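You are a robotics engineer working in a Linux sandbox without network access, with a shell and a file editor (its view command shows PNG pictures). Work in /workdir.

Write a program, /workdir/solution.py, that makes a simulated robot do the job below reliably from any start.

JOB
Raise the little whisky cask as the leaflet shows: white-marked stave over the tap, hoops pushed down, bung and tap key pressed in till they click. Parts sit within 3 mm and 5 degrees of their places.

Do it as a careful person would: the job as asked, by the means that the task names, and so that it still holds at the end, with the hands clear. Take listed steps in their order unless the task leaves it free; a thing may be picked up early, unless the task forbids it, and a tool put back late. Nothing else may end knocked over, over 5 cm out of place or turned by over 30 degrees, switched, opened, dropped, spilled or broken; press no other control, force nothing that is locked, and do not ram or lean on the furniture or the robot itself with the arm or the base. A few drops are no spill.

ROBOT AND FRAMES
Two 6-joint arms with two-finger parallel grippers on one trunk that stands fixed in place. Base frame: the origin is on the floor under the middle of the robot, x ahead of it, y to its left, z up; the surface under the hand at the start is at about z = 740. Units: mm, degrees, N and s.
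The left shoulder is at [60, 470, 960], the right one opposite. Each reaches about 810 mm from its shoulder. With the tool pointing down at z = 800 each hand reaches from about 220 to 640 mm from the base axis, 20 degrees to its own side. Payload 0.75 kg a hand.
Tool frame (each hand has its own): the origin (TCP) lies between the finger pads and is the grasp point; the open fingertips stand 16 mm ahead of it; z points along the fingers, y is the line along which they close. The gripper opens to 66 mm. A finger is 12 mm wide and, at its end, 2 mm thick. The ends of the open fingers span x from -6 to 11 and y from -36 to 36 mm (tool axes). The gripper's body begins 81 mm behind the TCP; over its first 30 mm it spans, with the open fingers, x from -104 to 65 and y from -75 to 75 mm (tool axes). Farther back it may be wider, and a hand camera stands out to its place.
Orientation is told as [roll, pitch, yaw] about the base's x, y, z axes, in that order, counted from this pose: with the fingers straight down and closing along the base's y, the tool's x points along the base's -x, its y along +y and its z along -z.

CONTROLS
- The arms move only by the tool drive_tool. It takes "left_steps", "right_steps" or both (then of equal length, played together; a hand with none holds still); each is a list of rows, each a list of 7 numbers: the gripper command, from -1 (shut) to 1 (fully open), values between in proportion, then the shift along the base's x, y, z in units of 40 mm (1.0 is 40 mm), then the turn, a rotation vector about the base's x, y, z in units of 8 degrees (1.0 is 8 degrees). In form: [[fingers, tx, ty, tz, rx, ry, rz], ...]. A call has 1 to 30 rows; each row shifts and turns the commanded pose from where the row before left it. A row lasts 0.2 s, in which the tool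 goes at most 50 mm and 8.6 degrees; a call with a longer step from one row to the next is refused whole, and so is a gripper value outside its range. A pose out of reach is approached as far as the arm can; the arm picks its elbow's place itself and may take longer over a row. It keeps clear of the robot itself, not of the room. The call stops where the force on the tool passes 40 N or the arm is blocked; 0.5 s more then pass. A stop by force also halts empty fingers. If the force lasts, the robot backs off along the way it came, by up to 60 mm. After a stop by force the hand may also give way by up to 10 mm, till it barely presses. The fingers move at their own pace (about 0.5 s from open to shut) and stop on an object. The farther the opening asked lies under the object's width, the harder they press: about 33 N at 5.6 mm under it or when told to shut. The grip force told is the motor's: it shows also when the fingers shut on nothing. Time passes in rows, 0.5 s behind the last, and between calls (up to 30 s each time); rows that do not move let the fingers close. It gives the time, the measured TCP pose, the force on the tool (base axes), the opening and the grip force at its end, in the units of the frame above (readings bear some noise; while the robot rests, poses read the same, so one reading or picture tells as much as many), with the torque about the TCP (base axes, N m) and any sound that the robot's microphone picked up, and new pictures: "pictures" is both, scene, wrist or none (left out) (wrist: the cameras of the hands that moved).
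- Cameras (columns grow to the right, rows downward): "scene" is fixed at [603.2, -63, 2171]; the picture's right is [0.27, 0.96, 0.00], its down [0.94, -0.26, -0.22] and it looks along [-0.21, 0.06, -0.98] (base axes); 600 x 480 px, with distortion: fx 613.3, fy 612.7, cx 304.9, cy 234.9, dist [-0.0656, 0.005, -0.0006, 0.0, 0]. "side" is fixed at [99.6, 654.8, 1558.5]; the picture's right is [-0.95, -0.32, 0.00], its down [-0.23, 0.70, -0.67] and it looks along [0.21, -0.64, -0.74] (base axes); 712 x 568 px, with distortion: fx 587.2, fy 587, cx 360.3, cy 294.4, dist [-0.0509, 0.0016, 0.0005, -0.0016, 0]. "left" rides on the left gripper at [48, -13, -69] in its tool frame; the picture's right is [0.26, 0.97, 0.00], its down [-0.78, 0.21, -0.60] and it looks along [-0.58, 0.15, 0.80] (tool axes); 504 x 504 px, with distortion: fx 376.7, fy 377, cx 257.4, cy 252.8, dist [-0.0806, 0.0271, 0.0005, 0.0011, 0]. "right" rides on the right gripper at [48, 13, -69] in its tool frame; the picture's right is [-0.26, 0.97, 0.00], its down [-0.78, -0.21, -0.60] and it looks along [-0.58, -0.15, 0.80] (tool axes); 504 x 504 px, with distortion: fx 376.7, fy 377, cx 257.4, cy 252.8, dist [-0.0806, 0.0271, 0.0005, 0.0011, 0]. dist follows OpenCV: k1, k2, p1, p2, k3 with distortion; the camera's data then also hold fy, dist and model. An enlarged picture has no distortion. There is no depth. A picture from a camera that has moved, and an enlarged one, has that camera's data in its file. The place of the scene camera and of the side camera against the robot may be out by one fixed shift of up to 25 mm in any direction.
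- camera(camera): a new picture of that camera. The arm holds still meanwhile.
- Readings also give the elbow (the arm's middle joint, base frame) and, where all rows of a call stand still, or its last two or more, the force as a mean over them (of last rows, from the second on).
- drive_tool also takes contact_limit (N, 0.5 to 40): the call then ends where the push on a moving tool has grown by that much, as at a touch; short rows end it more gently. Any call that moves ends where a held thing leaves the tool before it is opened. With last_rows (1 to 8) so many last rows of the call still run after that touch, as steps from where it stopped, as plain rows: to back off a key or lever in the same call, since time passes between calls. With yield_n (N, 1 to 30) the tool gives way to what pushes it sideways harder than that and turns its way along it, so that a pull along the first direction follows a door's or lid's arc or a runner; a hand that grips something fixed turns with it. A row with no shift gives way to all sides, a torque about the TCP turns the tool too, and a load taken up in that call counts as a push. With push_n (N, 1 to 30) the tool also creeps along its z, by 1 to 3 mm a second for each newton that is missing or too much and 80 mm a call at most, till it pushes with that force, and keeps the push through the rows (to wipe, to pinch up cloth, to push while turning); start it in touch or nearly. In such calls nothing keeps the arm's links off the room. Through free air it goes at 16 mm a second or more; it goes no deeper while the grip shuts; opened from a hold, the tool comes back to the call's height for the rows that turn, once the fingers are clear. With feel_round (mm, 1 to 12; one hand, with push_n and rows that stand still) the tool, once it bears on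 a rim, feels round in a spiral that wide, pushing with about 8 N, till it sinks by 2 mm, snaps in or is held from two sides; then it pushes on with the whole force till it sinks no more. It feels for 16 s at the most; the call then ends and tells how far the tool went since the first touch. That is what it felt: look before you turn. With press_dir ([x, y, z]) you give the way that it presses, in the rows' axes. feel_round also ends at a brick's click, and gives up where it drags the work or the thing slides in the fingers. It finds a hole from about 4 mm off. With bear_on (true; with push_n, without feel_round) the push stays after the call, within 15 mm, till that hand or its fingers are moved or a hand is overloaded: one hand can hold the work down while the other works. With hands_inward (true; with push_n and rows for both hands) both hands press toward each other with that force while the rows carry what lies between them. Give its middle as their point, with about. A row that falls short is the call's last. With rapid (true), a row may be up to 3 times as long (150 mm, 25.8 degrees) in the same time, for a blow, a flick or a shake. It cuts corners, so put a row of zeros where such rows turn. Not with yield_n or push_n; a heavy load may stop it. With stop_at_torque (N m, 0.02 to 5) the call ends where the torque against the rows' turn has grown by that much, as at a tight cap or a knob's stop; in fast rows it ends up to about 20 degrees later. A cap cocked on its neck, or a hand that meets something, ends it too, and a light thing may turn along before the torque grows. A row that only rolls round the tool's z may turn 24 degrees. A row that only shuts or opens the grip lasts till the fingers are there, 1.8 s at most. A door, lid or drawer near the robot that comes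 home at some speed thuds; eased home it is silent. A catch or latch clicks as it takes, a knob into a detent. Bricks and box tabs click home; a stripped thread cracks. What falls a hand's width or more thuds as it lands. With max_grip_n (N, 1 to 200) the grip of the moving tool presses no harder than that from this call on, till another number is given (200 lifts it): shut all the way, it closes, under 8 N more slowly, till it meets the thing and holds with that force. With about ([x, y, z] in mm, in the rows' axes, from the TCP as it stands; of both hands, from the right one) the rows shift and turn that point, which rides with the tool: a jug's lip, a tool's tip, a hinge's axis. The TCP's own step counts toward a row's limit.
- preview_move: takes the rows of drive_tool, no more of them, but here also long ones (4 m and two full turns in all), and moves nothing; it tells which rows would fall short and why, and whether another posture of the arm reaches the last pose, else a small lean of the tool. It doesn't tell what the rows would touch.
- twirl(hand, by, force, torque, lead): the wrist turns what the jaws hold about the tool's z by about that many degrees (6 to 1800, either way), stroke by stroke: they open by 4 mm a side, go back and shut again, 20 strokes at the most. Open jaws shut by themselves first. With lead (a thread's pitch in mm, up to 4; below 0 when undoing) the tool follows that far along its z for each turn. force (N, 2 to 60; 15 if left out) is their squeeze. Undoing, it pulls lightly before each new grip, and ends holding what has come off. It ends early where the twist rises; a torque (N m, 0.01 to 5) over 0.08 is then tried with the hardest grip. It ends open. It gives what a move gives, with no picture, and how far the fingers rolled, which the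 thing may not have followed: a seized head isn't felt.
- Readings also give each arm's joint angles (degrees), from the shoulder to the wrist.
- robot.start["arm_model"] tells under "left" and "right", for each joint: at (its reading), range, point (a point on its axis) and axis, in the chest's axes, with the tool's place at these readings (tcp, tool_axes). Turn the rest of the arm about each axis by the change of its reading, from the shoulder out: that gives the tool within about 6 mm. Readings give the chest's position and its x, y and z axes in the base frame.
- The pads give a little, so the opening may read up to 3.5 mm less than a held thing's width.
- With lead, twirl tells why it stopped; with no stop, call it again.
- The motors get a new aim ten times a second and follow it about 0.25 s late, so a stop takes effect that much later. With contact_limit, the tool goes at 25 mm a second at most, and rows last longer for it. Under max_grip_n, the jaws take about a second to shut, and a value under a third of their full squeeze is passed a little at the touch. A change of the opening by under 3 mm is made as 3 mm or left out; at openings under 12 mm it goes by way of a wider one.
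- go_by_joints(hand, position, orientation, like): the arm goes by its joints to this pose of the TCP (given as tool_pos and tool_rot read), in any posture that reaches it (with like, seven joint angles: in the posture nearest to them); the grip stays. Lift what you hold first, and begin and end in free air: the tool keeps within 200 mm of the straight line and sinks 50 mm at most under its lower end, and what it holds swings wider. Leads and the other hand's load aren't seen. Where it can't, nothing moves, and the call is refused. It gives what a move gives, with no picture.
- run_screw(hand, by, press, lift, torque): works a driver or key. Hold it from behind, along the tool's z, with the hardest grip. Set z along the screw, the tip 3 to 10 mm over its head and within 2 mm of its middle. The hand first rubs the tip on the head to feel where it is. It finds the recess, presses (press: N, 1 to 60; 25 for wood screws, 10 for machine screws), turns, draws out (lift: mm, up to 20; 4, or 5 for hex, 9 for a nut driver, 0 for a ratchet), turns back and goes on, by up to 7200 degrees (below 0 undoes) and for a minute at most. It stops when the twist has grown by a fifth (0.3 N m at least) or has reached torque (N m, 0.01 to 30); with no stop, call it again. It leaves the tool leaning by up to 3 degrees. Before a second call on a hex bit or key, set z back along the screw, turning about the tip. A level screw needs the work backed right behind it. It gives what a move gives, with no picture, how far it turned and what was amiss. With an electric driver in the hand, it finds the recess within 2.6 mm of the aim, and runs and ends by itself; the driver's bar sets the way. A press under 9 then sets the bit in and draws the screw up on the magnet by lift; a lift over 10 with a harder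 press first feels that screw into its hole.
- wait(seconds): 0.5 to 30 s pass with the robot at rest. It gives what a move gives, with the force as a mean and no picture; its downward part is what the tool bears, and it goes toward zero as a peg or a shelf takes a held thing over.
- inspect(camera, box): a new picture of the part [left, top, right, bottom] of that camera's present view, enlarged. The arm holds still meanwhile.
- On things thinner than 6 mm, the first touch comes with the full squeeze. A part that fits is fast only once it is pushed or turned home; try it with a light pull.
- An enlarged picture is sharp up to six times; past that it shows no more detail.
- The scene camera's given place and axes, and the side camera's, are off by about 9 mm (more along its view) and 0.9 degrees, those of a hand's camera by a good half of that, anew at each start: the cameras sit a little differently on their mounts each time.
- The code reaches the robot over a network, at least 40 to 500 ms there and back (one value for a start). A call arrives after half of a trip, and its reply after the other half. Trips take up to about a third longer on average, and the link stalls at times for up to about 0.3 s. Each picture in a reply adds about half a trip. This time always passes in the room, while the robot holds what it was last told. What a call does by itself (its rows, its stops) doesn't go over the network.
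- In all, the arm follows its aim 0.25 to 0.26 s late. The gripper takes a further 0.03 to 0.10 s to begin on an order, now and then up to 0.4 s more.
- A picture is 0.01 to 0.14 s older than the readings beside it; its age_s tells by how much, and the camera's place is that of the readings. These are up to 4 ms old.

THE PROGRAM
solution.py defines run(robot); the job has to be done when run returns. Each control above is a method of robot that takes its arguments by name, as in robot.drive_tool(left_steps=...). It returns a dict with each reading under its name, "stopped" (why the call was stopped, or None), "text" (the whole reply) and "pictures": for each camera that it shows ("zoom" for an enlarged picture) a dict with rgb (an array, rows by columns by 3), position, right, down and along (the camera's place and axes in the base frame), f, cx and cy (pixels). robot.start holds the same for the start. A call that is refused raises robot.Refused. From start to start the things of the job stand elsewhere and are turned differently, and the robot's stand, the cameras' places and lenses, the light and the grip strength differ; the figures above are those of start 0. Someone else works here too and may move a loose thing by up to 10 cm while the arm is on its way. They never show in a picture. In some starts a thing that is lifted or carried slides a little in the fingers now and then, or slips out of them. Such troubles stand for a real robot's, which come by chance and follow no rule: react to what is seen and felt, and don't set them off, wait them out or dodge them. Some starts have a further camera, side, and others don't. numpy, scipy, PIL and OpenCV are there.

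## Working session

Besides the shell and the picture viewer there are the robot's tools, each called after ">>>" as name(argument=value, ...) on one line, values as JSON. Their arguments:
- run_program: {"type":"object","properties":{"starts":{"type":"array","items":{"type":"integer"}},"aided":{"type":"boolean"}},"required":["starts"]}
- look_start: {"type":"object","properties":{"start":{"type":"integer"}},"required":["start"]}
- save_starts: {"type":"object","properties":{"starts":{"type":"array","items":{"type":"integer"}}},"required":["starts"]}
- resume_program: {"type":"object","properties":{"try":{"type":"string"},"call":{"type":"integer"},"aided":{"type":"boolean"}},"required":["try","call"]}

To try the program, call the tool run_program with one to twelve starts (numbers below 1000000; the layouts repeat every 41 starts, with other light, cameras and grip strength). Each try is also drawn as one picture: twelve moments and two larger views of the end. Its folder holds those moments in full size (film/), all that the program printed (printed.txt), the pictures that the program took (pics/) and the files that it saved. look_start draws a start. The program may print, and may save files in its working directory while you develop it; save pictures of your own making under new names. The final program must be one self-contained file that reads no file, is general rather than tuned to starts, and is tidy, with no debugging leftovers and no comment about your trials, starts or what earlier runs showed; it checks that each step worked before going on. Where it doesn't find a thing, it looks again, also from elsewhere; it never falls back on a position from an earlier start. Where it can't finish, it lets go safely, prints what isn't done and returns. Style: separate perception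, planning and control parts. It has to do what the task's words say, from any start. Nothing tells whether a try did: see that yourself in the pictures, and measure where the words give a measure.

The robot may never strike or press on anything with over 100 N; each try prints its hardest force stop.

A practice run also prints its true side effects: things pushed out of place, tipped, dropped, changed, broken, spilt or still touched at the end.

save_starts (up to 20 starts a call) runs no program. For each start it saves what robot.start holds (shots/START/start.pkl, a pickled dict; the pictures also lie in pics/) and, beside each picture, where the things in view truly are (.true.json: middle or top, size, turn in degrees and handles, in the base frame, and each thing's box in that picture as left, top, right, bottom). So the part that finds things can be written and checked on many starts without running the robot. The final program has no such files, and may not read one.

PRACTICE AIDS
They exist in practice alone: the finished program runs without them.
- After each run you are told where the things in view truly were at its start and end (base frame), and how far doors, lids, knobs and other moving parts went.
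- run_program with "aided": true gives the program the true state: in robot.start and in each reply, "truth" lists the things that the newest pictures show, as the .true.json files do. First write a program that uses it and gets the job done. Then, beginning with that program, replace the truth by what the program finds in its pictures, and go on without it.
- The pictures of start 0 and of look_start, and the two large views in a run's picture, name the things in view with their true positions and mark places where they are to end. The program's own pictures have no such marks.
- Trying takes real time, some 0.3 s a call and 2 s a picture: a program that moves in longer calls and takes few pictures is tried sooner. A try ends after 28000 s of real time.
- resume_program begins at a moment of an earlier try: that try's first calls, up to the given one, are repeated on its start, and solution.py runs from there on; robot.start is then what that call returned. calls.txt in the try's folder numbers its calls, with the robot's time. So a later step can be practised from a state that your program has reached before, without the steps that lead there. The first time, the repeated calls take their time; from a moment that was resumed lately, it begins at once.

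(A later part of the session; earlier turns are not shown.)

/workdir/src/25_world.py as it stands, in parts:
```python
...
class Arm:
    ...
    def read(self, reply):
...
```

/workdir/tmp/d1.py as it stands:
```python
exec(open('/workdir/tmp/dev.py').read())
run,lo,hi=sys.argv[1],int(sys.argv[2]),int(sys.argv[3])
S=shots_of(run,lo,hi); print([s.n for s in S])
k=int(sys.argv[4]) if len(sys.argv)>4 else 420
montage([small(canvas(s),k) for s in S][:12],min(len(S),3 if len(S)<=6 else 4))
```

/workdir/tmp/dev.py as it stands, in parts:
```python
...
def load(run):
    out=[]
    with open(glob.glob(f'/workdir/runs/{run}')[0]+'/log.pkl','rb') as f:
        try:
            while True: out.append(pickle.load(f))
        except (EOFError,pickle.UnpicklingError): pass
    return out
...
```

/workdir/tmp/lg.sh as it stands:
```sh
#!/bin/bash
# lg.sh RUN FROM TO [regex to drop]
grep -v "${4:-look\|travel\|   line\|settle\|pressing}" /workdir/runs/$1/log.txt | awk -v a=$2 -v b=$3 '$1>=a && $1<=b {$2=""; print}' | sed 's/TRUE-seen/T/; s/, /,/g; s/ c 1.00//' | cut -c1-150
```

```bash
cd /workdir && tmp/lg.sh 023_start23 548 612 | head -36; echo ...; tmp/lg.sh 023_start23 755 790 look | head -50
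```

```text
548  at_rest small hoop 1 sup 0.89 n 87 home[-0.7,-0.7,24.4,4.4,-3.3,0.0] T [0.4,-0.2,-0.8] tilt 5
554  shut 1.2
555  STOPPED stopped in row 7 (left hand): the held thing left the tool; the commanded pose is now the measured one
555  TEXT stopped in row 7 (left hand): the held thing left the tool; the commanded pose is now the measured one
555  MISHAP stopped in row 7 (left hand): the held thing left the tool; the commanded pose is now the measured one
563  at_rest small hoop 2 sup 0.89 n 263 home[9.4,-1.6,16.3,5.1,31.9,1.1] T [-0.3,0.1,-0.7] tilt 32
563  TAKE left small hoop grip 9 slant 29 home[-6.1,-7.3,16.3,25.0,-20.4,1.1]
566  at_rest small hoop 1 sup 0.58 n 81 home[-2.6,-5.9,10.4,23.5,-12.4,-1.6] T [-0.7,4.7,4.8] tilt 32
573  shut 1.2
578  in_fingers 2 sup 0.91 n 196 [0.0,-0.9,-0.6,-0.6,-1.0,0.5] T [0.6,-0.1,-0.1] tilt 1
582  lowered True [-0.6,-0.3,0.5,-0.1,-0.1,-0.1]
587  shut 1.2
587  PRESS [-0.0,-0.0,-14.0] at [54.7,11.9,209.2] r 56.0 6.4
591  pressed to [55.4,12.2,203.2] r 56.7 click False
598  at_rest small hoop 2 sup 0.86 n 327 home[0.0,0.1,23.8,0.1,4.8,-0.0] T [0.4,-0.3,-0.3] tilt 5
598  TAKE left small hoop grip 12 slant 15 home[0.0,-0.1,23.8,2.3,-4.3,-0.0]
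600  at_rest small hoop 1 sup 0.85 n 26 home[0.7,-0.4,9.0,2.7,-3.0,0.0] T [1.2,-0.8,14.6] tilt 5
602  MISHAP the fingers do not get round the small hoop
608  at_rest small hoop 2 sup 0.88 n 328 home[0.1,-0.1,23.8,2.2,-4.2,-0.0] T [0.5,-0.3,-0.3] tilt 5
608  TAKE left small hoop grip 12 slant 15 home[0.1,-0.1,23.8,2.2,-4.2,-0.0]
610  at_rest small hoop 1 sup 0.94 n 65 home[0.2,-0.2,23.5,1.4,-4.5,0.0] T [0.5,-0.4,-0.0] tilt 5
...
756  travel left err [0.7,-0.3,0.4] q [-62,34,49,27,99,-131]
759  travel left err [-0.1,1.1,-0.5] q [-35,25,62,-22,91,97]
760  at_rest bung 2 sup 0.91 n 118 home[0.3,-0.0,-0.2,-0.4,0.2,-0.0]
761  CHECKPOINT before pressing in the tap key
762  travel left err [0.0,2.4,-0.3] q [1,-40,110,0,85,0]
762  TAKE right tap key grip 49 slant 15 [56.0,-333.5,12.5] yaw 176 tilt 103
763  travel right err [-2.9,0.5,-1.0] q [27,30,98,14,48,109]
764  at_rest tap key 1 sup 0.81 n 88 c 0.54 [56.0,-333.2,12.5] yaw 176 tilt 103
766  line right err [-0.6,0.1,1.8] F [-3.9,-2.2,1.1] w 22.4
766  settle err [-0.6,0.1,1.8,0.1,-0.2,0.3]
767  line right err [0.2,0.3,2.1] F [-3.0,-0.4,1.9] w 22.4
768  settle err [-0.1,-0.9,-0.1,0.2,0.1,-0.0]
769  shut 13.6
769  MISHAP the tap key is not in the fingers
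771  line right err [0.2,-0.7,-1.7] F [0.1,-0.4,-2.9] w 22.4
773  travel right err [-1.3,0.2,-0.9] q [27,23,98,14,50,112]
775  travel right err [1.0,0.5,-0.6] q [24,18,110,18,43,-19]
776  at_rest tap key 2 sup 0.82 n 169 c 0.81 [55.9,-333.0,12.5] yaw 175 tilt 103
777  travel left err [0.2,0.5,-0.4] q [0,-40,110,0,85,0]
777  TAKE right tap key grip 48 slant 15 [55.9,-333.0,12.5] yaw 175 tilt 103
778  travel right err [1.5,0.5,0.4] q [27,30,97,13,48,-69]
779  at_rest tap key 1 sup 0.79 n 87 c 0.89 [55.9,-333.1,12.5] yaw 176 tilt 103
781  line right err [-1.5,-1.2,-0.1] F [-2.2,-2.1,1.6] w 22.0
785  settle err [0.3,0.5,-0.6,-0.1,-0.0,0.1]
786  line right err [-0.0,-0.2,-0.4] F [1.6,0.5,1.6] w 22.0
786  settle err [-0.0,-0.2,-0.4,0.0,0.1,-0.3]
787  shut 13.4
787  MISHAP the tap key is not in the fingers
789  line right err [0.3,0.0,0.1] F [0.1,0.0,-2.9] w 22.4
```

```bash
cd /workdir && tmp/lg.sh 023_start23 858 985 'look\|settle\|pressing\|   line' | head -60; echo ...; tmp/lg.sh 023_start43 700 712 | head; tmp/lg.sh 023_start43 790 812 look | head -40
```

```text
858  at_rest tap key 2 sup 0.81 n 177 c 0.95 [59.8,-332.3,12.7] yaw 178 tilt 103
859  travel left err [-0.2,0.5,-0.5] q [0,-40,110,0,85,0]
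859  TAKE right tap key grip 50 slant 0 [59.8,-332.3,12.7] yaw 178 tilt 103
860  travel right err [1.3,-1.5,1.2] q [33,35,87,-5,59,-55]
861  at_rest tap key 1 sup 0.83 n 88 c 0.99 [59.7,-332.2,12.8] yaw 178 tilt 103
867  shut 8.6
869  travel right err [-0.3,-1.2,-1.0] q [64,30,97,-5,54,-25]
872  travel left err [-1.5,-0.8,-0.9] q [-101,22,105,60,49,-132]
873  in_fingers 2 sup 0.71 n 63 [-0.2,0.2,-0.3,0.6,0.4,-0.0]
876  lowered True [-0.8,-1.1,0.3,-0.3,0.0,-0.1]
880  travel right err [1.6,0.1,1.7] q [63,23,96,-5,64,-30]
882  travel left err [0.8,0.9,1.4] q [0,-40,110,0,85,0]
883  travel right err [-0.2,2.1,-0.7] q [76,35,80,-25,74,-134]
884  at_rest tap key 2 sup 0.83 n 175 c 0.93 [-144.0,-190.9,12.4] yaw 180 tilt 103
886  travel right err [1.2,-0.1,1.2] q [0,-40,110,0,85,0]
886  TAKE left tap key grip 12 slant 38 [-144.0,-190.9,12.4] yaw 180 tilt 103
888  travel left err [3.3,1.1,1.5] q [-63,34,98,-53,21,-109]
889  at_rest tap key 1 sup 0.91 n 95 c 0.55 [-143.3,-190.7,12.5] yaw 179 tilt 103
893  shut 36.8
895  STOPPED stopped in row 6 (left hand): the held thing left the tool; the commanded pose is now the measured one
895  TEXT heard: thud,thud | stopped in row 6 (left hand): the held thing left the tool; the commanded pose is now the measured one
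895  MISHAP stopped in row 6 (left hand): the held thing left the tool; the commanded pose is now the measured one
900  travel left err [2.3,0.5,-0.5] q [-66,30,87,-15,38,-134]
903  travel left err [0.8,0.7,-0.6] q [0,-40,110,0,85,0]
904  travel right err [5.6,0.9,3.9] q [37,27,106,41,64,-21]
905  at_rest tap key 2 sup 0.13 n 178 c 0.06 BAD [-145.2,-197.3,12.4] yaw 175 tilt 103
906  travel right err [1.0,-0.2,2.8] q [40,37,86,36,76,106]
908  travel right err [0.3,0.1,2.0] q [84,22,90,-22,79,49]
909  at_rest tap key 2 sup 0.13 n 184 c 0.18 BAD [-156.1,-196.8,12.4] yaw 164 tilt 103
910  travel right err [1.6,-0.6,1.3] q [76,31,86,-41,37,47]
912  travel left err [-0.3,-0.1,0.5] q [-26,4,126,-68,47,-125]
913  at_rest tap key 2 sup 0.62 n 86 home[-0.8,0.0,-3.8,0.8,-1.3,-4.3]
915  travel right err [1.0,-0.7,2.3] q [0,-40,109,0,85,0]
916  travel left err [-0.5,-0.7,1.3] q [-55,3,122,-11,29,-20]
918  travel right err [0.4,2.5,0.8] q [52,25,95,56,35,152]
919  at_rest tap key 2 sup 0.43 n 58 BAD home[-0.7,0.0,-6.0,-2.7,-1.5,15.0]
919  SEARCH ['tap key']
920  travel right err [2.5,-0.7,0.2] q [0,-40,110,0,85,0]
921  travel left err [0.2,0.1,0.4] q [-66,16,99,-14,38,-59]
923  travel left err [-0.6,-1.0,-0.2] q [-71,49,58,3,74,101]
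924  FOUND tap key [-147.6,-133.2,12.5] yaw -33 tilt 103
926  travel left err [-0.2,0.6,-1.4] q [0,-40,110,0,85,0]
926  TAKE right tap key grip 3 slant 20 [-147.6,-133.2,12.5] yaw -33 tilt 103
927  travel right err [-0.6,-0.8,0.9] q [67,45,70,-2,86,9]
928  at_rest tap key 1 sup 0.86 n 86 c 0.96 [-147.4,-133.6,12.5] yaw -33 tilt 103
932  shut 36.8
934  travel right err [2.0,-2.1,-0.9] q [60,25,110,16,30,134]
936  travel left err [-0.2,0.1,0.7] q [-57,8,111,-20,34,94]
937  in_fingers 2 sup 0.72 n 143 [-0.1,0.3,0.4,-1.3,0.2,-0.1]
941  TEXT right hand out of reach,approached as far as the arm can: row 19 (row 19: the arm would meet the robot's body; short by 4.0 mm and 0.0 degre
941  MISHAP right hand out of reach,approached as far as the arm can
942  travel left err [1.4,1.6,-1.0] q [1,-40,110,0,85,0]
944  TEXT right hand out of reach,approached as far as the arm can: row 2 (row 2: the arm would meet the robot's body; short by 2.0 mm and 4.0 degrees
944  MISHAP right hand out of reach,approached as far as the arm can
949  travel right err [-1.7,2.3,1.6] q [63,18,108,11,39,138]
951  travel right err [0.6,-1.3,-0.3] q [56,12,125,43,31,-4]
952  at_rest tap key 2 sup 0.11 n 170 c 0.18 BAD [-145.1,-135.1,12.4] yaw -23 tilt 103
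953  travel right err [0.4,-0.8,-1.4] q [30,14,126,70,58,55]
955  travel left err [-2.8,2.0,-2.5] q [-63,10,112,-30,39,-24]
956  at_rest tap key 2 sup 0.09 n 175 c 0.15 BAD [-148.2,-130.4,12.5] yaw -30 tilt 103
...
701  at_rest lid 1 sup 0.75 n 105 c 0.90 [-100.8,155.3,0.6] yaw -127 tilt 0 T [-0.2,0.6,-0.6] tilt 0
705  shut 30.7
706  STOPPED stopped in row 7 (left hand): the held thing left the tool; the commanded pose is now the measured one
706  TEXT stopped in row 7 (left hand): the held thing left the tool; the commanded pose is now the measured one
706  MISHAP stopped in row 7 (left hand): the held thing left the tool; the commanded pose is now the measured one
791  line right err [-0.3,0.2,-0.3] F [0.6,1.0,0.8] w 52.0
791  settle err [-0.3,0.2,-0.3,-0.1,0.0,-0.2]
792  line right err [0.4,0.1,-0.1] F [-1.0,0.3,1.9] w 52.0
792  settle err [0.4,0.1,-0.1,-0.1,-0.3,-0.1]
793  shut 37.0
794  line right err [0.2,-0.1,-1.1] F [-0.3,1.0,-3.0] w 37.0
795  travel right err [-0.9,1.1,-0.9] q [60,25,106,0,48,-94]
797  travel left err [0.7,-0.1,0.3] q [-56,11,123,-79,28,79]
798  in_fingers 2 sup 0.75 n 141 [-0.1,0.6,-0.6,0.6,0.1,0.0]
799  line right err [-0.2,0.4,-0.2] F [1.2,2.7,-2.9] w 37.0
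799  settle err [-0.2,0.4,-0.2,-0.0,-0.0,0.2]
800  line right err [-1.6,-2.2,1.8] F [-3.1,-5.0,10.6] w 37.0
800  lowered True [-1.5,-2.1,0.6,-0.4,0.3,-0.3]
801  STOPPED stopped in row 1 (right hand): the force on the tool passed its limit at 40 N (the readings are from after the stop); the commanded pose 
801  TEXT stops so far: 1,the hardest at 40 N | stopped in row 1 (right hand): the force on the tool passed its limit at 40 N (the readings are from a
801  MISHAP stopped in row 1 (right hand): the force on the tool passed its limit at 40 N (the readings are from after the stop); the commanded pose i
802  TEXT stops so far: 1,the hardest at 40 N
803  TEXT stops so far: 1,the hardest at 40 N
803  travel right err [-0.0,-1.5,0.9] q [38,29,101,-34,58,-81]
804  TEXT stops so far: 1,the hardest at 40 N
806  TEXT stops so far: 1,the hardest at 40 N
807  TEXT stops so far: 1,the hardest at 40 N
807  travel right err [-0.3,-0.8,0.6] q [-9,43,84,48,86,48]
808  at_rest tap key 2 sup 0.09 n 163 c 0.03 BAD [75.9,-304.6,12.5] yaw -90 tilt 103
809  TEXT stops so far: 1,the hardest at 40 N
809  travel right err [-0.5,0.2,0.6] q [-11,14,111,40,73,-25]
811  TEXT stops so far: 1,the hardest at 40 N
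811  travel right err [-0.3,0.3,-0.2] q [40,32,73,-19,79,152]
812  at_rest tap key 2 sup 0.11 n 176 c 0.00 BAD [77.6,-310.3,12.5] yaw -98 tilt 103
```

```bash
cd /workdir && for d in runs/023_start*; do echo "$(basename $d | cut -c10-) takes L/M/S $(grep -c 'TAKE.*large hoop' $d/log.txt) $(grep -c 'TAKE.*medium hoop' $d/log.txt) $(grep -c 'TAKE.*small hoop' $d/log.txt) :" $(awk '/PRESS \[-0.0, -0.0, -14/{f=1} f&&/at_rest small hoop/{match($0,/home\[[^]]*\]/); print substr($0,RSTART+4,RLENGTH-4); f=0}' $d/log.txt | sed 's/, /,/g'); done
```

```text
15 takes L/M/S 2 1 8 : [2.7,0.1,23.9,-1.2,8.1,0.5] [0.4,0.2,22.4,0.7,7.8,-0.0] [-0.0,-0.2,20.8,-2.0,5.5,0.0]
17 takes L/M/S 5 0 0 :
23 takes L/M/S 1 1 5 : [0.8,-0.3,24.2,0.6,5.3,-0.0] [0.0,0.1,23.8,0.1,4.8,-0.0] [0.1,0.1,21.4,0.0,3.3,0.0]
24 takes L/M/S 1 1 1 : [0.2,0.2,20.4,0.1,2.0,0.0]
34 takes L/M/S 1 1 2 : [1.0,1.0,23.3,-0.3,5.9,-0.0] [-0.1,0.1,21.5,0.3,5.1,-0.0]
36 takes L/M/S 2 1 2 : [0.3,0.9,23.4,-1.4,3.7,-0.0] [0.2,0.5,21.1,-2.6,4.6,0.0]
37 takes L/M/S 1 1 1 : [-0.1,-0.6,22.5,0.2,2.2,0.0]
38 takes L/M/S 1 1 1 : [0.8,0.2,23.1,0.1,4.1,0.0]
39 takes L/M/S 1 1 2 : [0.1,0.3,21.5,0.4,5.4,-0.0]
43 takes L/M/S 1 1 2 : [0.1,0.6,20.2,-0.5,2.4,0.0] [0.5,-1.1,24.4,0.2,1.8,0.0]
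62 takes L/M/S 1 1 4 : [1.2,-0.4,24.0,0.9,6.9,0.0] [0.3,0.2,21.0,-2.7,8.4,0.0] [1.3,-0.5,21.9,1.3,8.9,0.0] [0.3,0.6,21.0,-0.6,3.4,0.0]
73 takes L/M/S 1 1 1 : [0.2,0.6,20.7,-0.2,4.5,-0.0]
```

```bash
cd /workdir && for s in 34 36 39 43 62; do echo "== $s"; awk '/before fitting the small/{f=1} /before pressing in the lid/{f=0} f' runs/023_start$s/log.txt | grep "at_rest small hoop 2\|TAKE\|PUSH_DOWN\|pressed to" | awk '{$1="";$2="";print}' | sed 's/TRUE-seen.*//; s/, /,/g; s/ c 1.00//; s/small hoop//; s/click False//; s/sup [0-9.]* n [0-9]*//' | cut -c1-90 | tr '\n' '|' | sed 's/  */ /g; s/| at_rest 2/\n/g'; echo; done
```

```text
== 34
 TAKE left grip 9 slant 11 [-112.4,285.5,-0.1] yaw -79 tilt 0| pressed to [15.5,56.5,202.3] r 58.6 
 home[1.0,1.0,23.3,-0.3,5.9,-0.0] | TAKE right grip 14 slant 20 home[-1.4,-0.3,23.3,-2.7,-5.3,-0.0]| pressed to [-14.3,-54.9,202.0] r 56.8 
 home[-0.1,0.1,21.5,0.3,5.1,-0.0] | PUSH_DOWN edge left az 60 slant 15 r 53.7 z 215.8 depth 20.7| pressed to [26.9,50.7,190.3] r 57.4 
 home[-0.9,-0.1,12.9,1.6,-13.1,-0.2] | PUSH_DOWN edge right az -90 slant 15 r 49.5 z 214.6 depth 26.4| pressed to [1.4,-57.0,188.2] r 57.0 
 home[-0.2,0.1,1.6,-2.0,2.1,0.0] | PUSH_DOWN edge left az 120 slant 15 r 54.5 z 193.8 depth 4.2| pressed to [-26.7,47.7,188.2] r 54.7 
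 home[-0.0,-0.2,-1.3,-0.2,-1.2,-0.0] |
== 36
 TAKE left grip 9 slant 11 [-95.6,305.5,-0.0] yaw -107 tilt 0| pressed to [15.6,55.7,203.5] r 57.8 
 home[0.3,0.9,23.4,-1.4,3.7,-0.0] | PUSH_DOWN end right az -90 slant 5 r 53.2 z 216.7 depth 14.4| pressed to [-0.5,-56.2,206.7] r 56.2 
 home[-0.2,-0.6,21.1,-0.5,-7.8,0.0] | TAKE left grip 9 slant 16 home[-0.2,-0.6,21.1,-0.5,-7.8,0.0]| pressed to [15.7,55.3,203.4] r 57.5 
 home[0.2,0.5,21.1,-2.6,4.6,0.0] | PUSH_DOWN edge right az -90 slant 15 r 53.2 z 215.5 depth 20.9| pressed to [-1.2,-58.8,193.2] r 58.8 
 home[-0.2,0.1,12.4,-0.7,-8.3,-0.0] | PUSH_DOWN edge left az 60 slant 15 r 52.3 z 209.7 depth 22.2| pressed to [27.5,51.2,187.1] r 58.1 
 home[-0.0,-0.0,1.5,-1.6,4.0,-0.0] | PUSH_DOWN edge right az -90 slant 15 r 54.4 z 195.1 depth 5.1| pressed to [0.6,-56.8,189.6] r 56.8 
 home[-0.1,-0.1,-0.6,-2.3,0.5,0.0] |
== 39
 TAKE left grip 9 slant 11 [-101.8,293.7,0.0] yaw 174 tilt 0
 c -0.01 BAD [-96.4,292.2,0.0] yaw 174 tilt 0 
 c 0.02 BAD [-103.9,295.1,0.1] yaw 174 tilt 0 
 BAD home[-1.8,0.3,1.2,-15.2,-16.3,0.1] 
 BAD home[0.3,-0.2,-7.8,-7.1,25.0,0.2] | TAKE left grip 9 slant 3 [-51.1,272.6,13.9] yaw -119 tilt 14| pressed to [-13.0,55.9,203.2] r 57.4 
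 home[0.1,0.3,21.5,0.4,5.4,-0.0] | PUSH_DOWN edge right az -90 slant 30 r 53.5 z 216.2 depth 21.3| pressed to [0.0,-57.6,196.7] r 57.6 
 home[0.0,0.2,12.0,-3.8,-6.4,-0.0] | PUSH_DOWN edge left az 60 slant 15 r 52.7 z 208.4 depth 21.0| pressed to [26.4,47.5,202.2] r 54.3 | pressed to [27.5,50.9,188.2] r 57.8 
 home[-0.0,-0.1,4.2,2.5,4.9,0.0] | PUSH_DOWN edge left az -120 slant 15 r 53.5 z 198.7 depth 9.3| pressed to [-26.3,-46.4,202.4] r 53.4 | pressed to [-29.9,-47.4,192.5] r 56.0 
 home[-0.1,-0.1,1.7,-1.8,2.3,-0.0] | PUSH_DOWN edge left az 30 slant 20 r 54.6 z 192.3 depth 3.1| pressed to [46.9,30.3,192.9] r 55.8 
 home[0.0,-0.3,1.6,-1.7,2.8,0.0] | PUSH_DOWN edge right az -60 slant 35 r 54.5 z 194.2 depth 4.5| pressed to [29.0,-49.2,189.8] r 57.1 
 home[-0.1,-0.0,-1.8,-1.7,-0.3,-0.0] |
== 43
 TAKE left grip 9 slant 11 [-107.1,322.4,0.0] yaw -108 tilt 0| pressed to [-14.3,55.0,203.8] r 56.9 
 home[0.1,0.6,20.2,-0.5,2.4,0.0] | PUSH_DOWN edge right az -60 slant 15 r 54.2 z 212.0 depth 16.7| pressed to [28.4,-52.4,191.3] r 59.6 
 home[-2.7,-1.3,18.5,6.4,-16.3,-0.3] | TAKE right grip 9 slant 28 home[-2.4,1.7,18.5,-10.9,-13.7,-0.3]| pressed to [-41.8,-39.7,202.4] r 57.7 
 home[0.5,-1.1,24.4,0.2,1.8,0.0] | PUSH_DOWN end left az 60 slant 5 r 54.3 z 215.5 depth 13.2| pressed to [26.7,49.4,202.9] r 56.2 
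 home[0.5,-0.5,18.6,7.0,-4.4,0.0] | PUSH_DOWN edge right az -90 slant 15 r 52.5 z 215.7 depth 25.5| pressed to [-1.7,-57.9,191.0] r 58.0 
 home[0.1,0.0,8.1,-1.0,8.0,-0.0] | PUSH_DOWN edge left az 60 slant 15 r 52.5 z 205.2 depth 16.5| pressed to [27.2,46.7,202.3] r 54.1 | pressed to [27.4,50.6,187.9] r 57.6 
 home[-0.1,0.0,-0.4,2.3,-2.1,0.0] |
== 62
 TAKE left grip 5 slant 30 [-124.5,296.5,0.1] yaw -106 tilt 0| pressed to [19.0,55.1,202.9] r 58.3 
 home[1.2,-0.4,24.0,0.9,6.9,0.0] | TAKE right grip 7 slant 17 home[-0.9,-0.9,24.0,5.6,-4.3,0.0]| pressed to [-11.7,56.6,201.9] r 57.8 
 home[0.3,0.2,21.0,-2.7,8.4,0.0] | TAKE right grip 14 slant 28 home[-0.2,-0.3,21.0,4.8,-7.5,0.0]| pressed to [57.4,-11.1,202.5] r 58.5 
 home[1.3,-0.5,21.9,1.3,8.9,0.0] | TAKE right grip 6 slant 21 home[-1.3,-0.2,21.9,3.3,-8.4,0.0]| pressed to [-13.5,55.0,201.6] r 56.7 
 home[0.3,0.6,21.0,-0.6,3.4,0.0] | PUSH_DOWN edge right az -60 slant 15 r 53.7 z 213.8 depth 18.2| pressed to [26.3,-51.1,194.7] r 57.4 
 home[-0.2,-0.4,15.1,1.7,-10.1,-0.0] | PUSH_DOWN edge left az 120 slant 15 r 51.4 z 214.2 depth 27.1| pressed to [-27.6,50.6,182.5] r 57.6 
 home[0.2,-0.0,3.4,1.3,4.9,0.0] | PUSH_DOWN edge right az -90 slant 15 r 53.4 z 197.8 depth 8.2| pressed to [-0.6,-57.1,188.5] r 57.1 
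 home[0.3,-0.0,-0.9,-0.3,-0.3,0.0] |
```

```bash
cd /workdir && cat src/60_servo.py; sed -n '/^Push = /,$p' src/57_views.py
```

```text
# ======================================================================================
# Control: moving the soft arms
# ======================================================================================

class Mishap(Exception):
    """A step did not go as planned."""


ROW_UNITS = np.array([40, 40, 40, 8, 8, 8.0])
ROW_TIME = 0.2
GIVE_PER_NM = np.array([0.15, 0.135, 0.113, 0.65, 0.45, 0.62])
FRICTION = np.array([0.15, 0.13, 0.34, 0.11, 0.15, 0.14])
FRICTION_PER_SAG = np.array([0.44, 0.59, 0.13, 0.23, 0.27, 0.44])
MM_PER_DEGREE = np.array([1, 1, 1, 4, 4, 4.0])


class Servo:
    """Drives one arm.  Its joints sag and stick, so the commanded posture (the aim) has to lead them."""

    def __init__(self, robot, world, arm):
        self.robot, self.world, self.arm = robot, world, arm
        self.aim, self.aim_known, self.fingers = arm.q, False, 1.0
        self.reply, self.clicked = None, False

    def call(self, control, **arguments):
        try:
            self.reply = getattr(self.robot, control)(**arguments)
        except self.robot.Refused as refusal:
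            raise Mishap(f"{control} was refused: {refusal}") from refusal
        for arm in self.world.arms if "left_tool_pos" in self.reply else ():
            arm.read(self.reply)
        self.clicked |= any(word in str(self.reply.get("heard")) for word in ("click", "snap"))
        trouble = self.reply.get("stopped") or next((name for name in self.reply if "out of reach" in name), None)
        if trouble:
            self.aim, self.aim_known = self.arm.q, False
            if "left the tool" in trouble:
                self.arm.held = None
            raise Mishap(trouble)

    def sag(self, q):
        tool, points, axes = self.arm.chain.links(q)
        torque = 0
        for mass, centre, joints in ((0.8, points[..., 2, :], 2), (0.65, points[..., 3, :], 3), (0.8, tool((-5, 0, -116)), 6)):
            lever = (np.cross(centre[..., None, :] - points, -EZ) * axes).sum(-1) / 1000
            torque = torque + 9.81 * mass * lever * (np.arange(6) < joints)
        return GIVE_PER_NM * torque

    def friction(self, q):
        return FRICTION + FRICTION_PER_SAG * np.abs(self.sag(q))

    def aim_for(self, q, change=0.0):
        """The aim that lets the joints come to rest at q after moving by this change."""
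        return q - self.sag(q) + self.friction(q) * np.clip(change / 0.06, -1, 1)

    def take_over(self):
        """Name the commanded pose outright, so that later rows count from a known one."""
        aim = self.aim_for(self.arm.q)
        pose = self.arm.chain.tool(aim)
        with contextlib.suppress(Mishap):
            self.call("go_by_joints", hand=self.arm.hand, position=pose.t.tolist(), orientation=angles_of(pose).tolist(),
                      like=np.insert(aim * self.arm.chain.signs, 2, 0).tolist())
            self.aim, self.aim_known = aim, True

    def play(self, aims, free=True):
        """Send these aims as rows.  Where a free move ends tells how the commanded pose has crept."""
        arm, chain, fine, expected = self.arm, self.arm.chain, [self.aim], self.arm.q
        for aim in aims:
            step = chain.tool(fine[-1]).step_to(chain.tool(aim))
            parts = int(max(length(step[:3]) / 44, length(step[3:]) / 8.0)) + 1
            fine += list(np.linspace(fine[-1], aim, parts + 1)[1:])
            expected = expected + np.clip(0, aim - self.aim_for(expected, 1), aim - self.aim_for(expected, -1))
        poses = chain.tool(np.array(fine))
        rows = np.c_[np.full(len(fine) - 1, self.fingers), np.round(poses[:-1].step_to(poses[1:]) / ROW_UNITS, 6)]
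        for first in range(0, len(rows), 30):
            self.call("drive_tool", **{arm.hand + "_steps": rows[first:first + 30].tolist()})
            self.aim = fine[min(first + 30, len(rows))]
        if free:
            surprise = arm.q - expected
            self.aim = self.aim + 0.2 * surprise / max(1, length(chain.jacobian(arm.q) @ surprise * MM_PER_DEGREE) / 5)

    def go(self, postures, speed):
        """Through these postures at about this speed (mm/s), easing in and out of each."""
        if not np.isfinite(postures).all():
            raise Mishap("a pose is out of reach")
        if not self.aim_known:
            self.take_over()
        aims, here = [], self.arm.q
        for q in postures:
            poses = self.arm.chain.tool(np.linspace(here, q, 9))
            steps = poses[:-1].step_to(poses[1:]) * 8
            needed = max(np.linalg.norm(steps[:, :3], axis=1).max() / (speed * ROW_TIME),
                         np.linalg.norm(steps[:, 3:], axis=1).max() / min(7.5, speed / 12))
            pace = np.r_[0.25, 0.65, np.ones(int(needed - 0.8)), 0.65, 0.25] if needed > 1.8 else np.array([0.3, 0.7])
            aims += list(self.aim_for(here + np.outer(np.cumsum(pace) / pace.sum(), q - here), q - here))
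            here = q
        self.play(aims + aims[-1:])

    def line(self, tool, speed):
        """In a straight line to a true tool pose."""
        start = self.arm.tool
        step = start.step_to(tool)
        shares = np.linspace(0, 1, int(length(step[:3]) / 18 + length(step[3:]) / 12) + 2)[1:]
        self.go(self.arm.joints_for(start.moved(np.outer(shares, step)), -2), speed)

    def toward(self, tool, limit=np.inf):
        """The change of the joints that takes the tool toward a pose, by at most limit (mm)."""
        J = self.arm.jacobian() * MM_PER_DEGREE[:, None]
        miss = self.arm.tool.step_to(tool) * MM_PER_DEGREE
        return np.linalg.solve(J.T @ J + np.eye(6), J.T @ miss * min(1, limit / max(length(miss), 1e-6)))

    def settle(self, tool, tolerance, points=((0, 0, 0),), weights=(1, 1, 0.5), tries=5):
        """Correct what is left of a move, till these points of the tool's frame are near enough."""
        for _ in range(tries):
            if np.linalg.norm((tool(points) - self.arm.tool(points)) * weights, axis=1).max() < tolerance:
                break
            change = 0.9 * self.toward(tool, 6)
            self.play([self.aim_for(self.arm.q + change, change)] * 2)

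    def press(self, force, point, depth):
        """Push a point of the tool's frame down by depth, with up to this force; a click ends the push."""
        arm, start, share, self.clicked = self.arm, self.arm.tool, 0.0, False
        sunk = gained = felt = 0.0
        with contextlib.suppress(Mishap):
            for _ in range(14):
                q = arm.joints_for(start.shifted(-sunk * EZ), -5)
                q = q if np.isfinite(q).all() else arm.q
                J = arm.jacobian(point)[:3]
                give = GIVE_PER_NM * (J.T @ force) / RAD / 1000
                share += min((depth - sunk - gained) / -(J @ give)[2], 0.4, 1 - felt)
                share = np.clip(share, 0.05, 1.9)
                aim = self.aim_for(q, 0.3 * give) + share * give
                self.play(np.linspace(self.aim, aim, 4)[1:], free=False)
                gained = start(point)[2] - arm.tool(point)[2] - sunk
                sunk, felt = sunk + gained, -self.reply[arm.hand + "_ft_force"][2] / force[2]
                if self.clicked or sunk > depth - 0.8 or ((felt > 0.93 or share > 1.8) and gained < 0.5):
                    break
            self.play(np.linspace(self.aim, self.aim_for(arm.q), 4)[1:], free=False)

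    def set_fingers(self, command, rows):
        """Work the fingers, with the joints' springs at ease."""
        if self.fingers != command:
            self.fingers = command
            self.play([self.aim_for(self.arm.q)] * rows, free=False)

    def open_to(self, width):
        self.set_fingers(min(width / 33 - 1, 1.0), 2)

    def shut(self):
        self.set_fingers(-1.0, 3)


Push = collections.namedtuple("Push", "kind cost point outward depth arm tool", defaults=(None, None))
# The shut fingers touch with their very edge, hook over a stave's top, or stand with their end across a hoop's rim.
BY_EDGE, BY_HOOK, BY_END = "edge", "hook", "end"
GUIDED_BELOW = CASK_TOP - 6


def waiting_pose(push, tool):
    out, up = (22, 12) if push.kind == BY_EDGE else (7, 24)
    return tool.shifted(out * push.outward + up * EZ)


def pushing_pose(arm, push, solids):
    """(cost, tool) for the shut fingers to touch a push's point from outside, as steeply as can be."""
    tilts = {BY_EDGE: np.arange(15, 71, 5), BY_HOOK: np.arange(-55, 16, 10), BY_END: np.arange(-5, 36, 10)}[push.kind]
    swivel, tilt, roll = grid(span(75, 15), tilts, np.arange(0, 360, 15)).T
    R = about_z(azimuth_of(push.outward) + swivel) @ about_y(tilt) @ about_z(roll) @ FINGERS_DOWN
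    ends, roots = (box_corners(*section) @ R.swapaxes(-1, -2) for section in ((-1.7, 8, -2, 2, 16.4), (-18.9, 17.6, -22.3, 22.3, -31)))
    if push.kind == BY_HOOK:
        share = (ends[..., 2].min(1, keepdims=True) + 5 - ends[..., 2]) / np.maximum((roots - ends)[..., 2], 1)
        ends = ends + (roots - ends) * share[..., None]
    proud = ends @ push.outward - (ends @ push.outward).min(1, keepdims=True)
    weights = np.exp(-proud * (push.kind != BY_END))[..., None]
    tools = Pose(R, push.point - (ends * weights).sum(1) / weights.sum(1))
    before, after = tools.shifted(4 * push.outward + 6 * EZ), tools.shifted(-3 * push.outward - 12 * EZ)
    postures = arm.joints_for(Pose.stack([before, waiting_pose(push, tools), after]), 5)
    awkward = 10 - np.sort(proud)[:, 2] if push.kind == BY_END else np.sort(proud)[:, 1]
    costs = np.nan_to_num((tilt / 30) ** 2 + 0.3 * awkward + strain(postures).max(0), nan=np.inf)
    order = np.argsort(costs)[:np.isfinite(costs).sum()]
    room = Room(arm, solids, 0)
    for some in np.array_split(order, len(order) // 100 + 1) if len(order) else ():
        free = some[(room.at(postures[0, some], 8) > 2.5) & (room.at(postures[1, some], 20) > 12)]
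        if len(free):
            return costs[free[0]], tools[free[0]]
    return np.inf, None


def handiest_push(world, pushes, without):
    """One of the pushes, with the arm and the tool's pose for it; None if none is within reach."""
    solids, options = world.solids(without) + [LOOSE_LAYER], []
    for push, arm in itertools.product(pushes, world.arms):
        cost, tool = pushing_pose(arm, push, solids)
        if tool is not None:
            options.append(push._replace(cost=push.cost + cost, arm=arm, tool=tool))
    return min(options, key=lambda push: push.cost, default=None)


def leaning_push(world, stave):
    """The push that lays a stave onto the liner: best where the liner backs it, else just over its tipping point."""
    outward, top = unit(stave.home.t * (1, 1, 0)), (0, -STAVE.THICKNESS / 2, STAVE.LENGTH)
    return handiest_push(world, [Push(BY_EDGE, 0, stave.pose(STAVE.CHEST), outward, stave.stands_off() + 4),
                                 Push(BY_HOOK, 6, stave.pose(top), outward, (stave.pose(top) - stave.home(top)) @ outward + 1)], [])


def driving_push(world, hoop, futile):
    """The next push on a hoop's rim.  The hoop rocks: its middle sinks by a third of the push's depth, and its far side rises."""
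    above, pushes = hoop.pose.t[2] - hoop.home.t[2], []
    for outward in map(heading, range(0, 360, 30)):
        across = unit(outward @ hoop.pose.R * (1, 1, 0))
        rim = hoop.pose(across * hoop.shape.top_radius + hoop.shape.HEIGHT * EZ)
        rise = hoop.pose.R[2] @ across * hoop.shape.radius
        hold = CASK_TOP - hoop.pose.t[2] + rise
        depth = min(1.3 * above + 0.75 * rise, 1.6 * (rise + 8), max(3 * hold - 8, 5))
        cost = -0.8 * rise + sum(3 * max(outward @ push.outward, 0) ** 4 for push in futile)
        if rim[2] < GUIDED_BELOW:
            pushes.append(Push(BY_EDGE, cost, cask_radius(rim[2]) * outward + rim[2] * EZ, outward, depth))
        elif rim[2] - CASK_TOP > max(4, depth - 6):
            pushes.append(Push(BY_END, cost, rim - outward, outward, rim[2] - CASK_TOP))
        else:
            pushes.append(Push(BY_EDGE, cost, rim - 0.8 * outward, outward, depth))
    return handiest_push(world, [push for push in pushes if push.depth > 1.5], [hoop])
```

```bash
cd /workdir && cat tmp/b11.py | head -20; cat > tmp/d2.py <<'E'
exec(open('/workdir/tmp/dev.py').read())
L=load('023_start43')
for k,n,d in L:
    if k=='call' and 799<=n<=803:
        r=d['reply']; print(n,d['name'],r['right_tool_pos'],r['right_tool_rot'],r['right_ft_force'],r['right_moment'],r['right_gripper_width'],r['right_gripper_force'],r.get('heard'))
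        if n==801: print(d['args'])
E
timeout 100 python3 tmp/d2.py; timeout 100 python3 tmp/d1.py 023_start43 795 800 504; tmp/lg.sh 023_start43 812 900 | head -20
```

```text
exec(open('/workdir/tmp/dev.py').read())
def world_of(sh,s):
    w=ideal_world(s)
    for t,(nm,p,sure) in zip(w.things,sh.d['things']): t.pose=p and Pose(*p); t.sure=sure
    return w
if __name__=='__main__':
  for s in map(int,sys.argv[1:]):
    L=[l.split() for l in open(f'/workdir/runs/017_start{s}/log.txt') if 'at_rest small hoop 2' in l]; ns=[int(l[0]) for l in L][:6]
    S=shots_of(f'017_start{s}',ns[0]-6,ns[-1]); off=np.r_[MARKED[s]-(11,135.9),740]
    for n,l in zip(ns,L):
        shots=[x for x in S if x.n<=n][-2:]; w=world_of(shots[-1],s); t=w.hoops[2]; t.pose=t.home; t0=time.time()
        f=on_the_cask(shots,t,w.solids([t])); tr=[x for x in shots[-1].d['truth'] if 'small' in x['name']]
        print(s,n,'old',l[7],'new %.2f'%f.support,f.count,f.pose.t.round(1),'tilt %.0f'%angle_between(f.pose.R[:,2],EZ),tr and ((tr[0]['centre']-off-f.pose(7*EZ)).round(1),tr[0]['tilt']),'%.1fs'%(time.time()-t0))
799 drive_tool [264.2, -113.0, 808.7] [-1.0, 0.6, 153.9] [1.2, 2.7, -2.9] [0.13, -0.03, -0.03] 37.0 32.9 None
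800 drive_tool [262.7, -115.3, 757.2] [-0.5, 0.5, 153.5] [-3.1, -5.0, 10.6] [-0.15, 0.21, -0.02] 37.0 33.0 None
801 drive_tool [261.7, -117.5, 757.0] [0.1, 0.5, 153.5] [-3.8, -5.6, 10.4] [0.23, -0.08, -0.01] 50.4 0.2 None
{'right_steps': [[0.5757575757575757, 0.019862, 0.061637, 0.197152, 0.058129, -0.034846, -0.006729], [0.5757575757575757, 0.0, 0.0, 0.0, 0.0, 0.0, 0.0]]}
802 go_by_joints [261.9, -117.1, 757.1] [0.0, 0.4, 153.6] [-1.1, -0.5, -0.9] [0.14, -0.01, -0.04] 46.3 0.0 None
803 drive_tool [448.6, -289.2, 826.2] [8.3, 26.7, 140.8] [0.0, -0.6, -2.4] [0.09, -0.03, 0.04] 52.3 0.1 None
[796, 798]
812  at_rest tap key 2 sup 0.11 n 176 c 0.00 BAD [77.6,-310.3,12.5] yaw -98 tilt 103
813  TEXT stops so far: 1,the hardest at 40 N
815  TEXT stops so far: 1,the hardest at 40 N
816  at_rest tap key 2 sup 0.75 n 167 c 0.66 [-160.4,-101.6,12.5] yaw 60 tilt 103
817  TEXT stops so far: 1,the hardest at 40 N
817  TAKE right tap key grip 12 slant 38 [-160.4,-101.6,12.5] yaw 60 tilt 103
818  TEXT stops so far: 1,the hardest at 40 N
819  at_rest tap key 1 sup 0.89 n 93 c 0.93 [-160.1,-101.2,12.5] yaw 60 tilt 103
820  TEXT stops so far: 1,the hardest at 40 N
821  TEXT stops so far: 1,the hardest at 40 N
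822  TEXT stops so far: 1,the hardest at 40 N
823  TEXT stops so far: 1,the hardest at 40 N
824  TEXT stops so far: 1,the hardest at 40 N
825  TEXT stops so far: 1,the hardest at 40 N
826  TEXT stops so far: 1,the hardest at 40 N
826  shut 37.0
827  TEXT stops so far: 1,the hardest at 40 N
828  TEXT stops so far: 1,the hardest at 40 N
830  TEXT stops so far: 1,the hardest at 40 N
831  TEXT stops so far: 1,the hardest at 40 N
```

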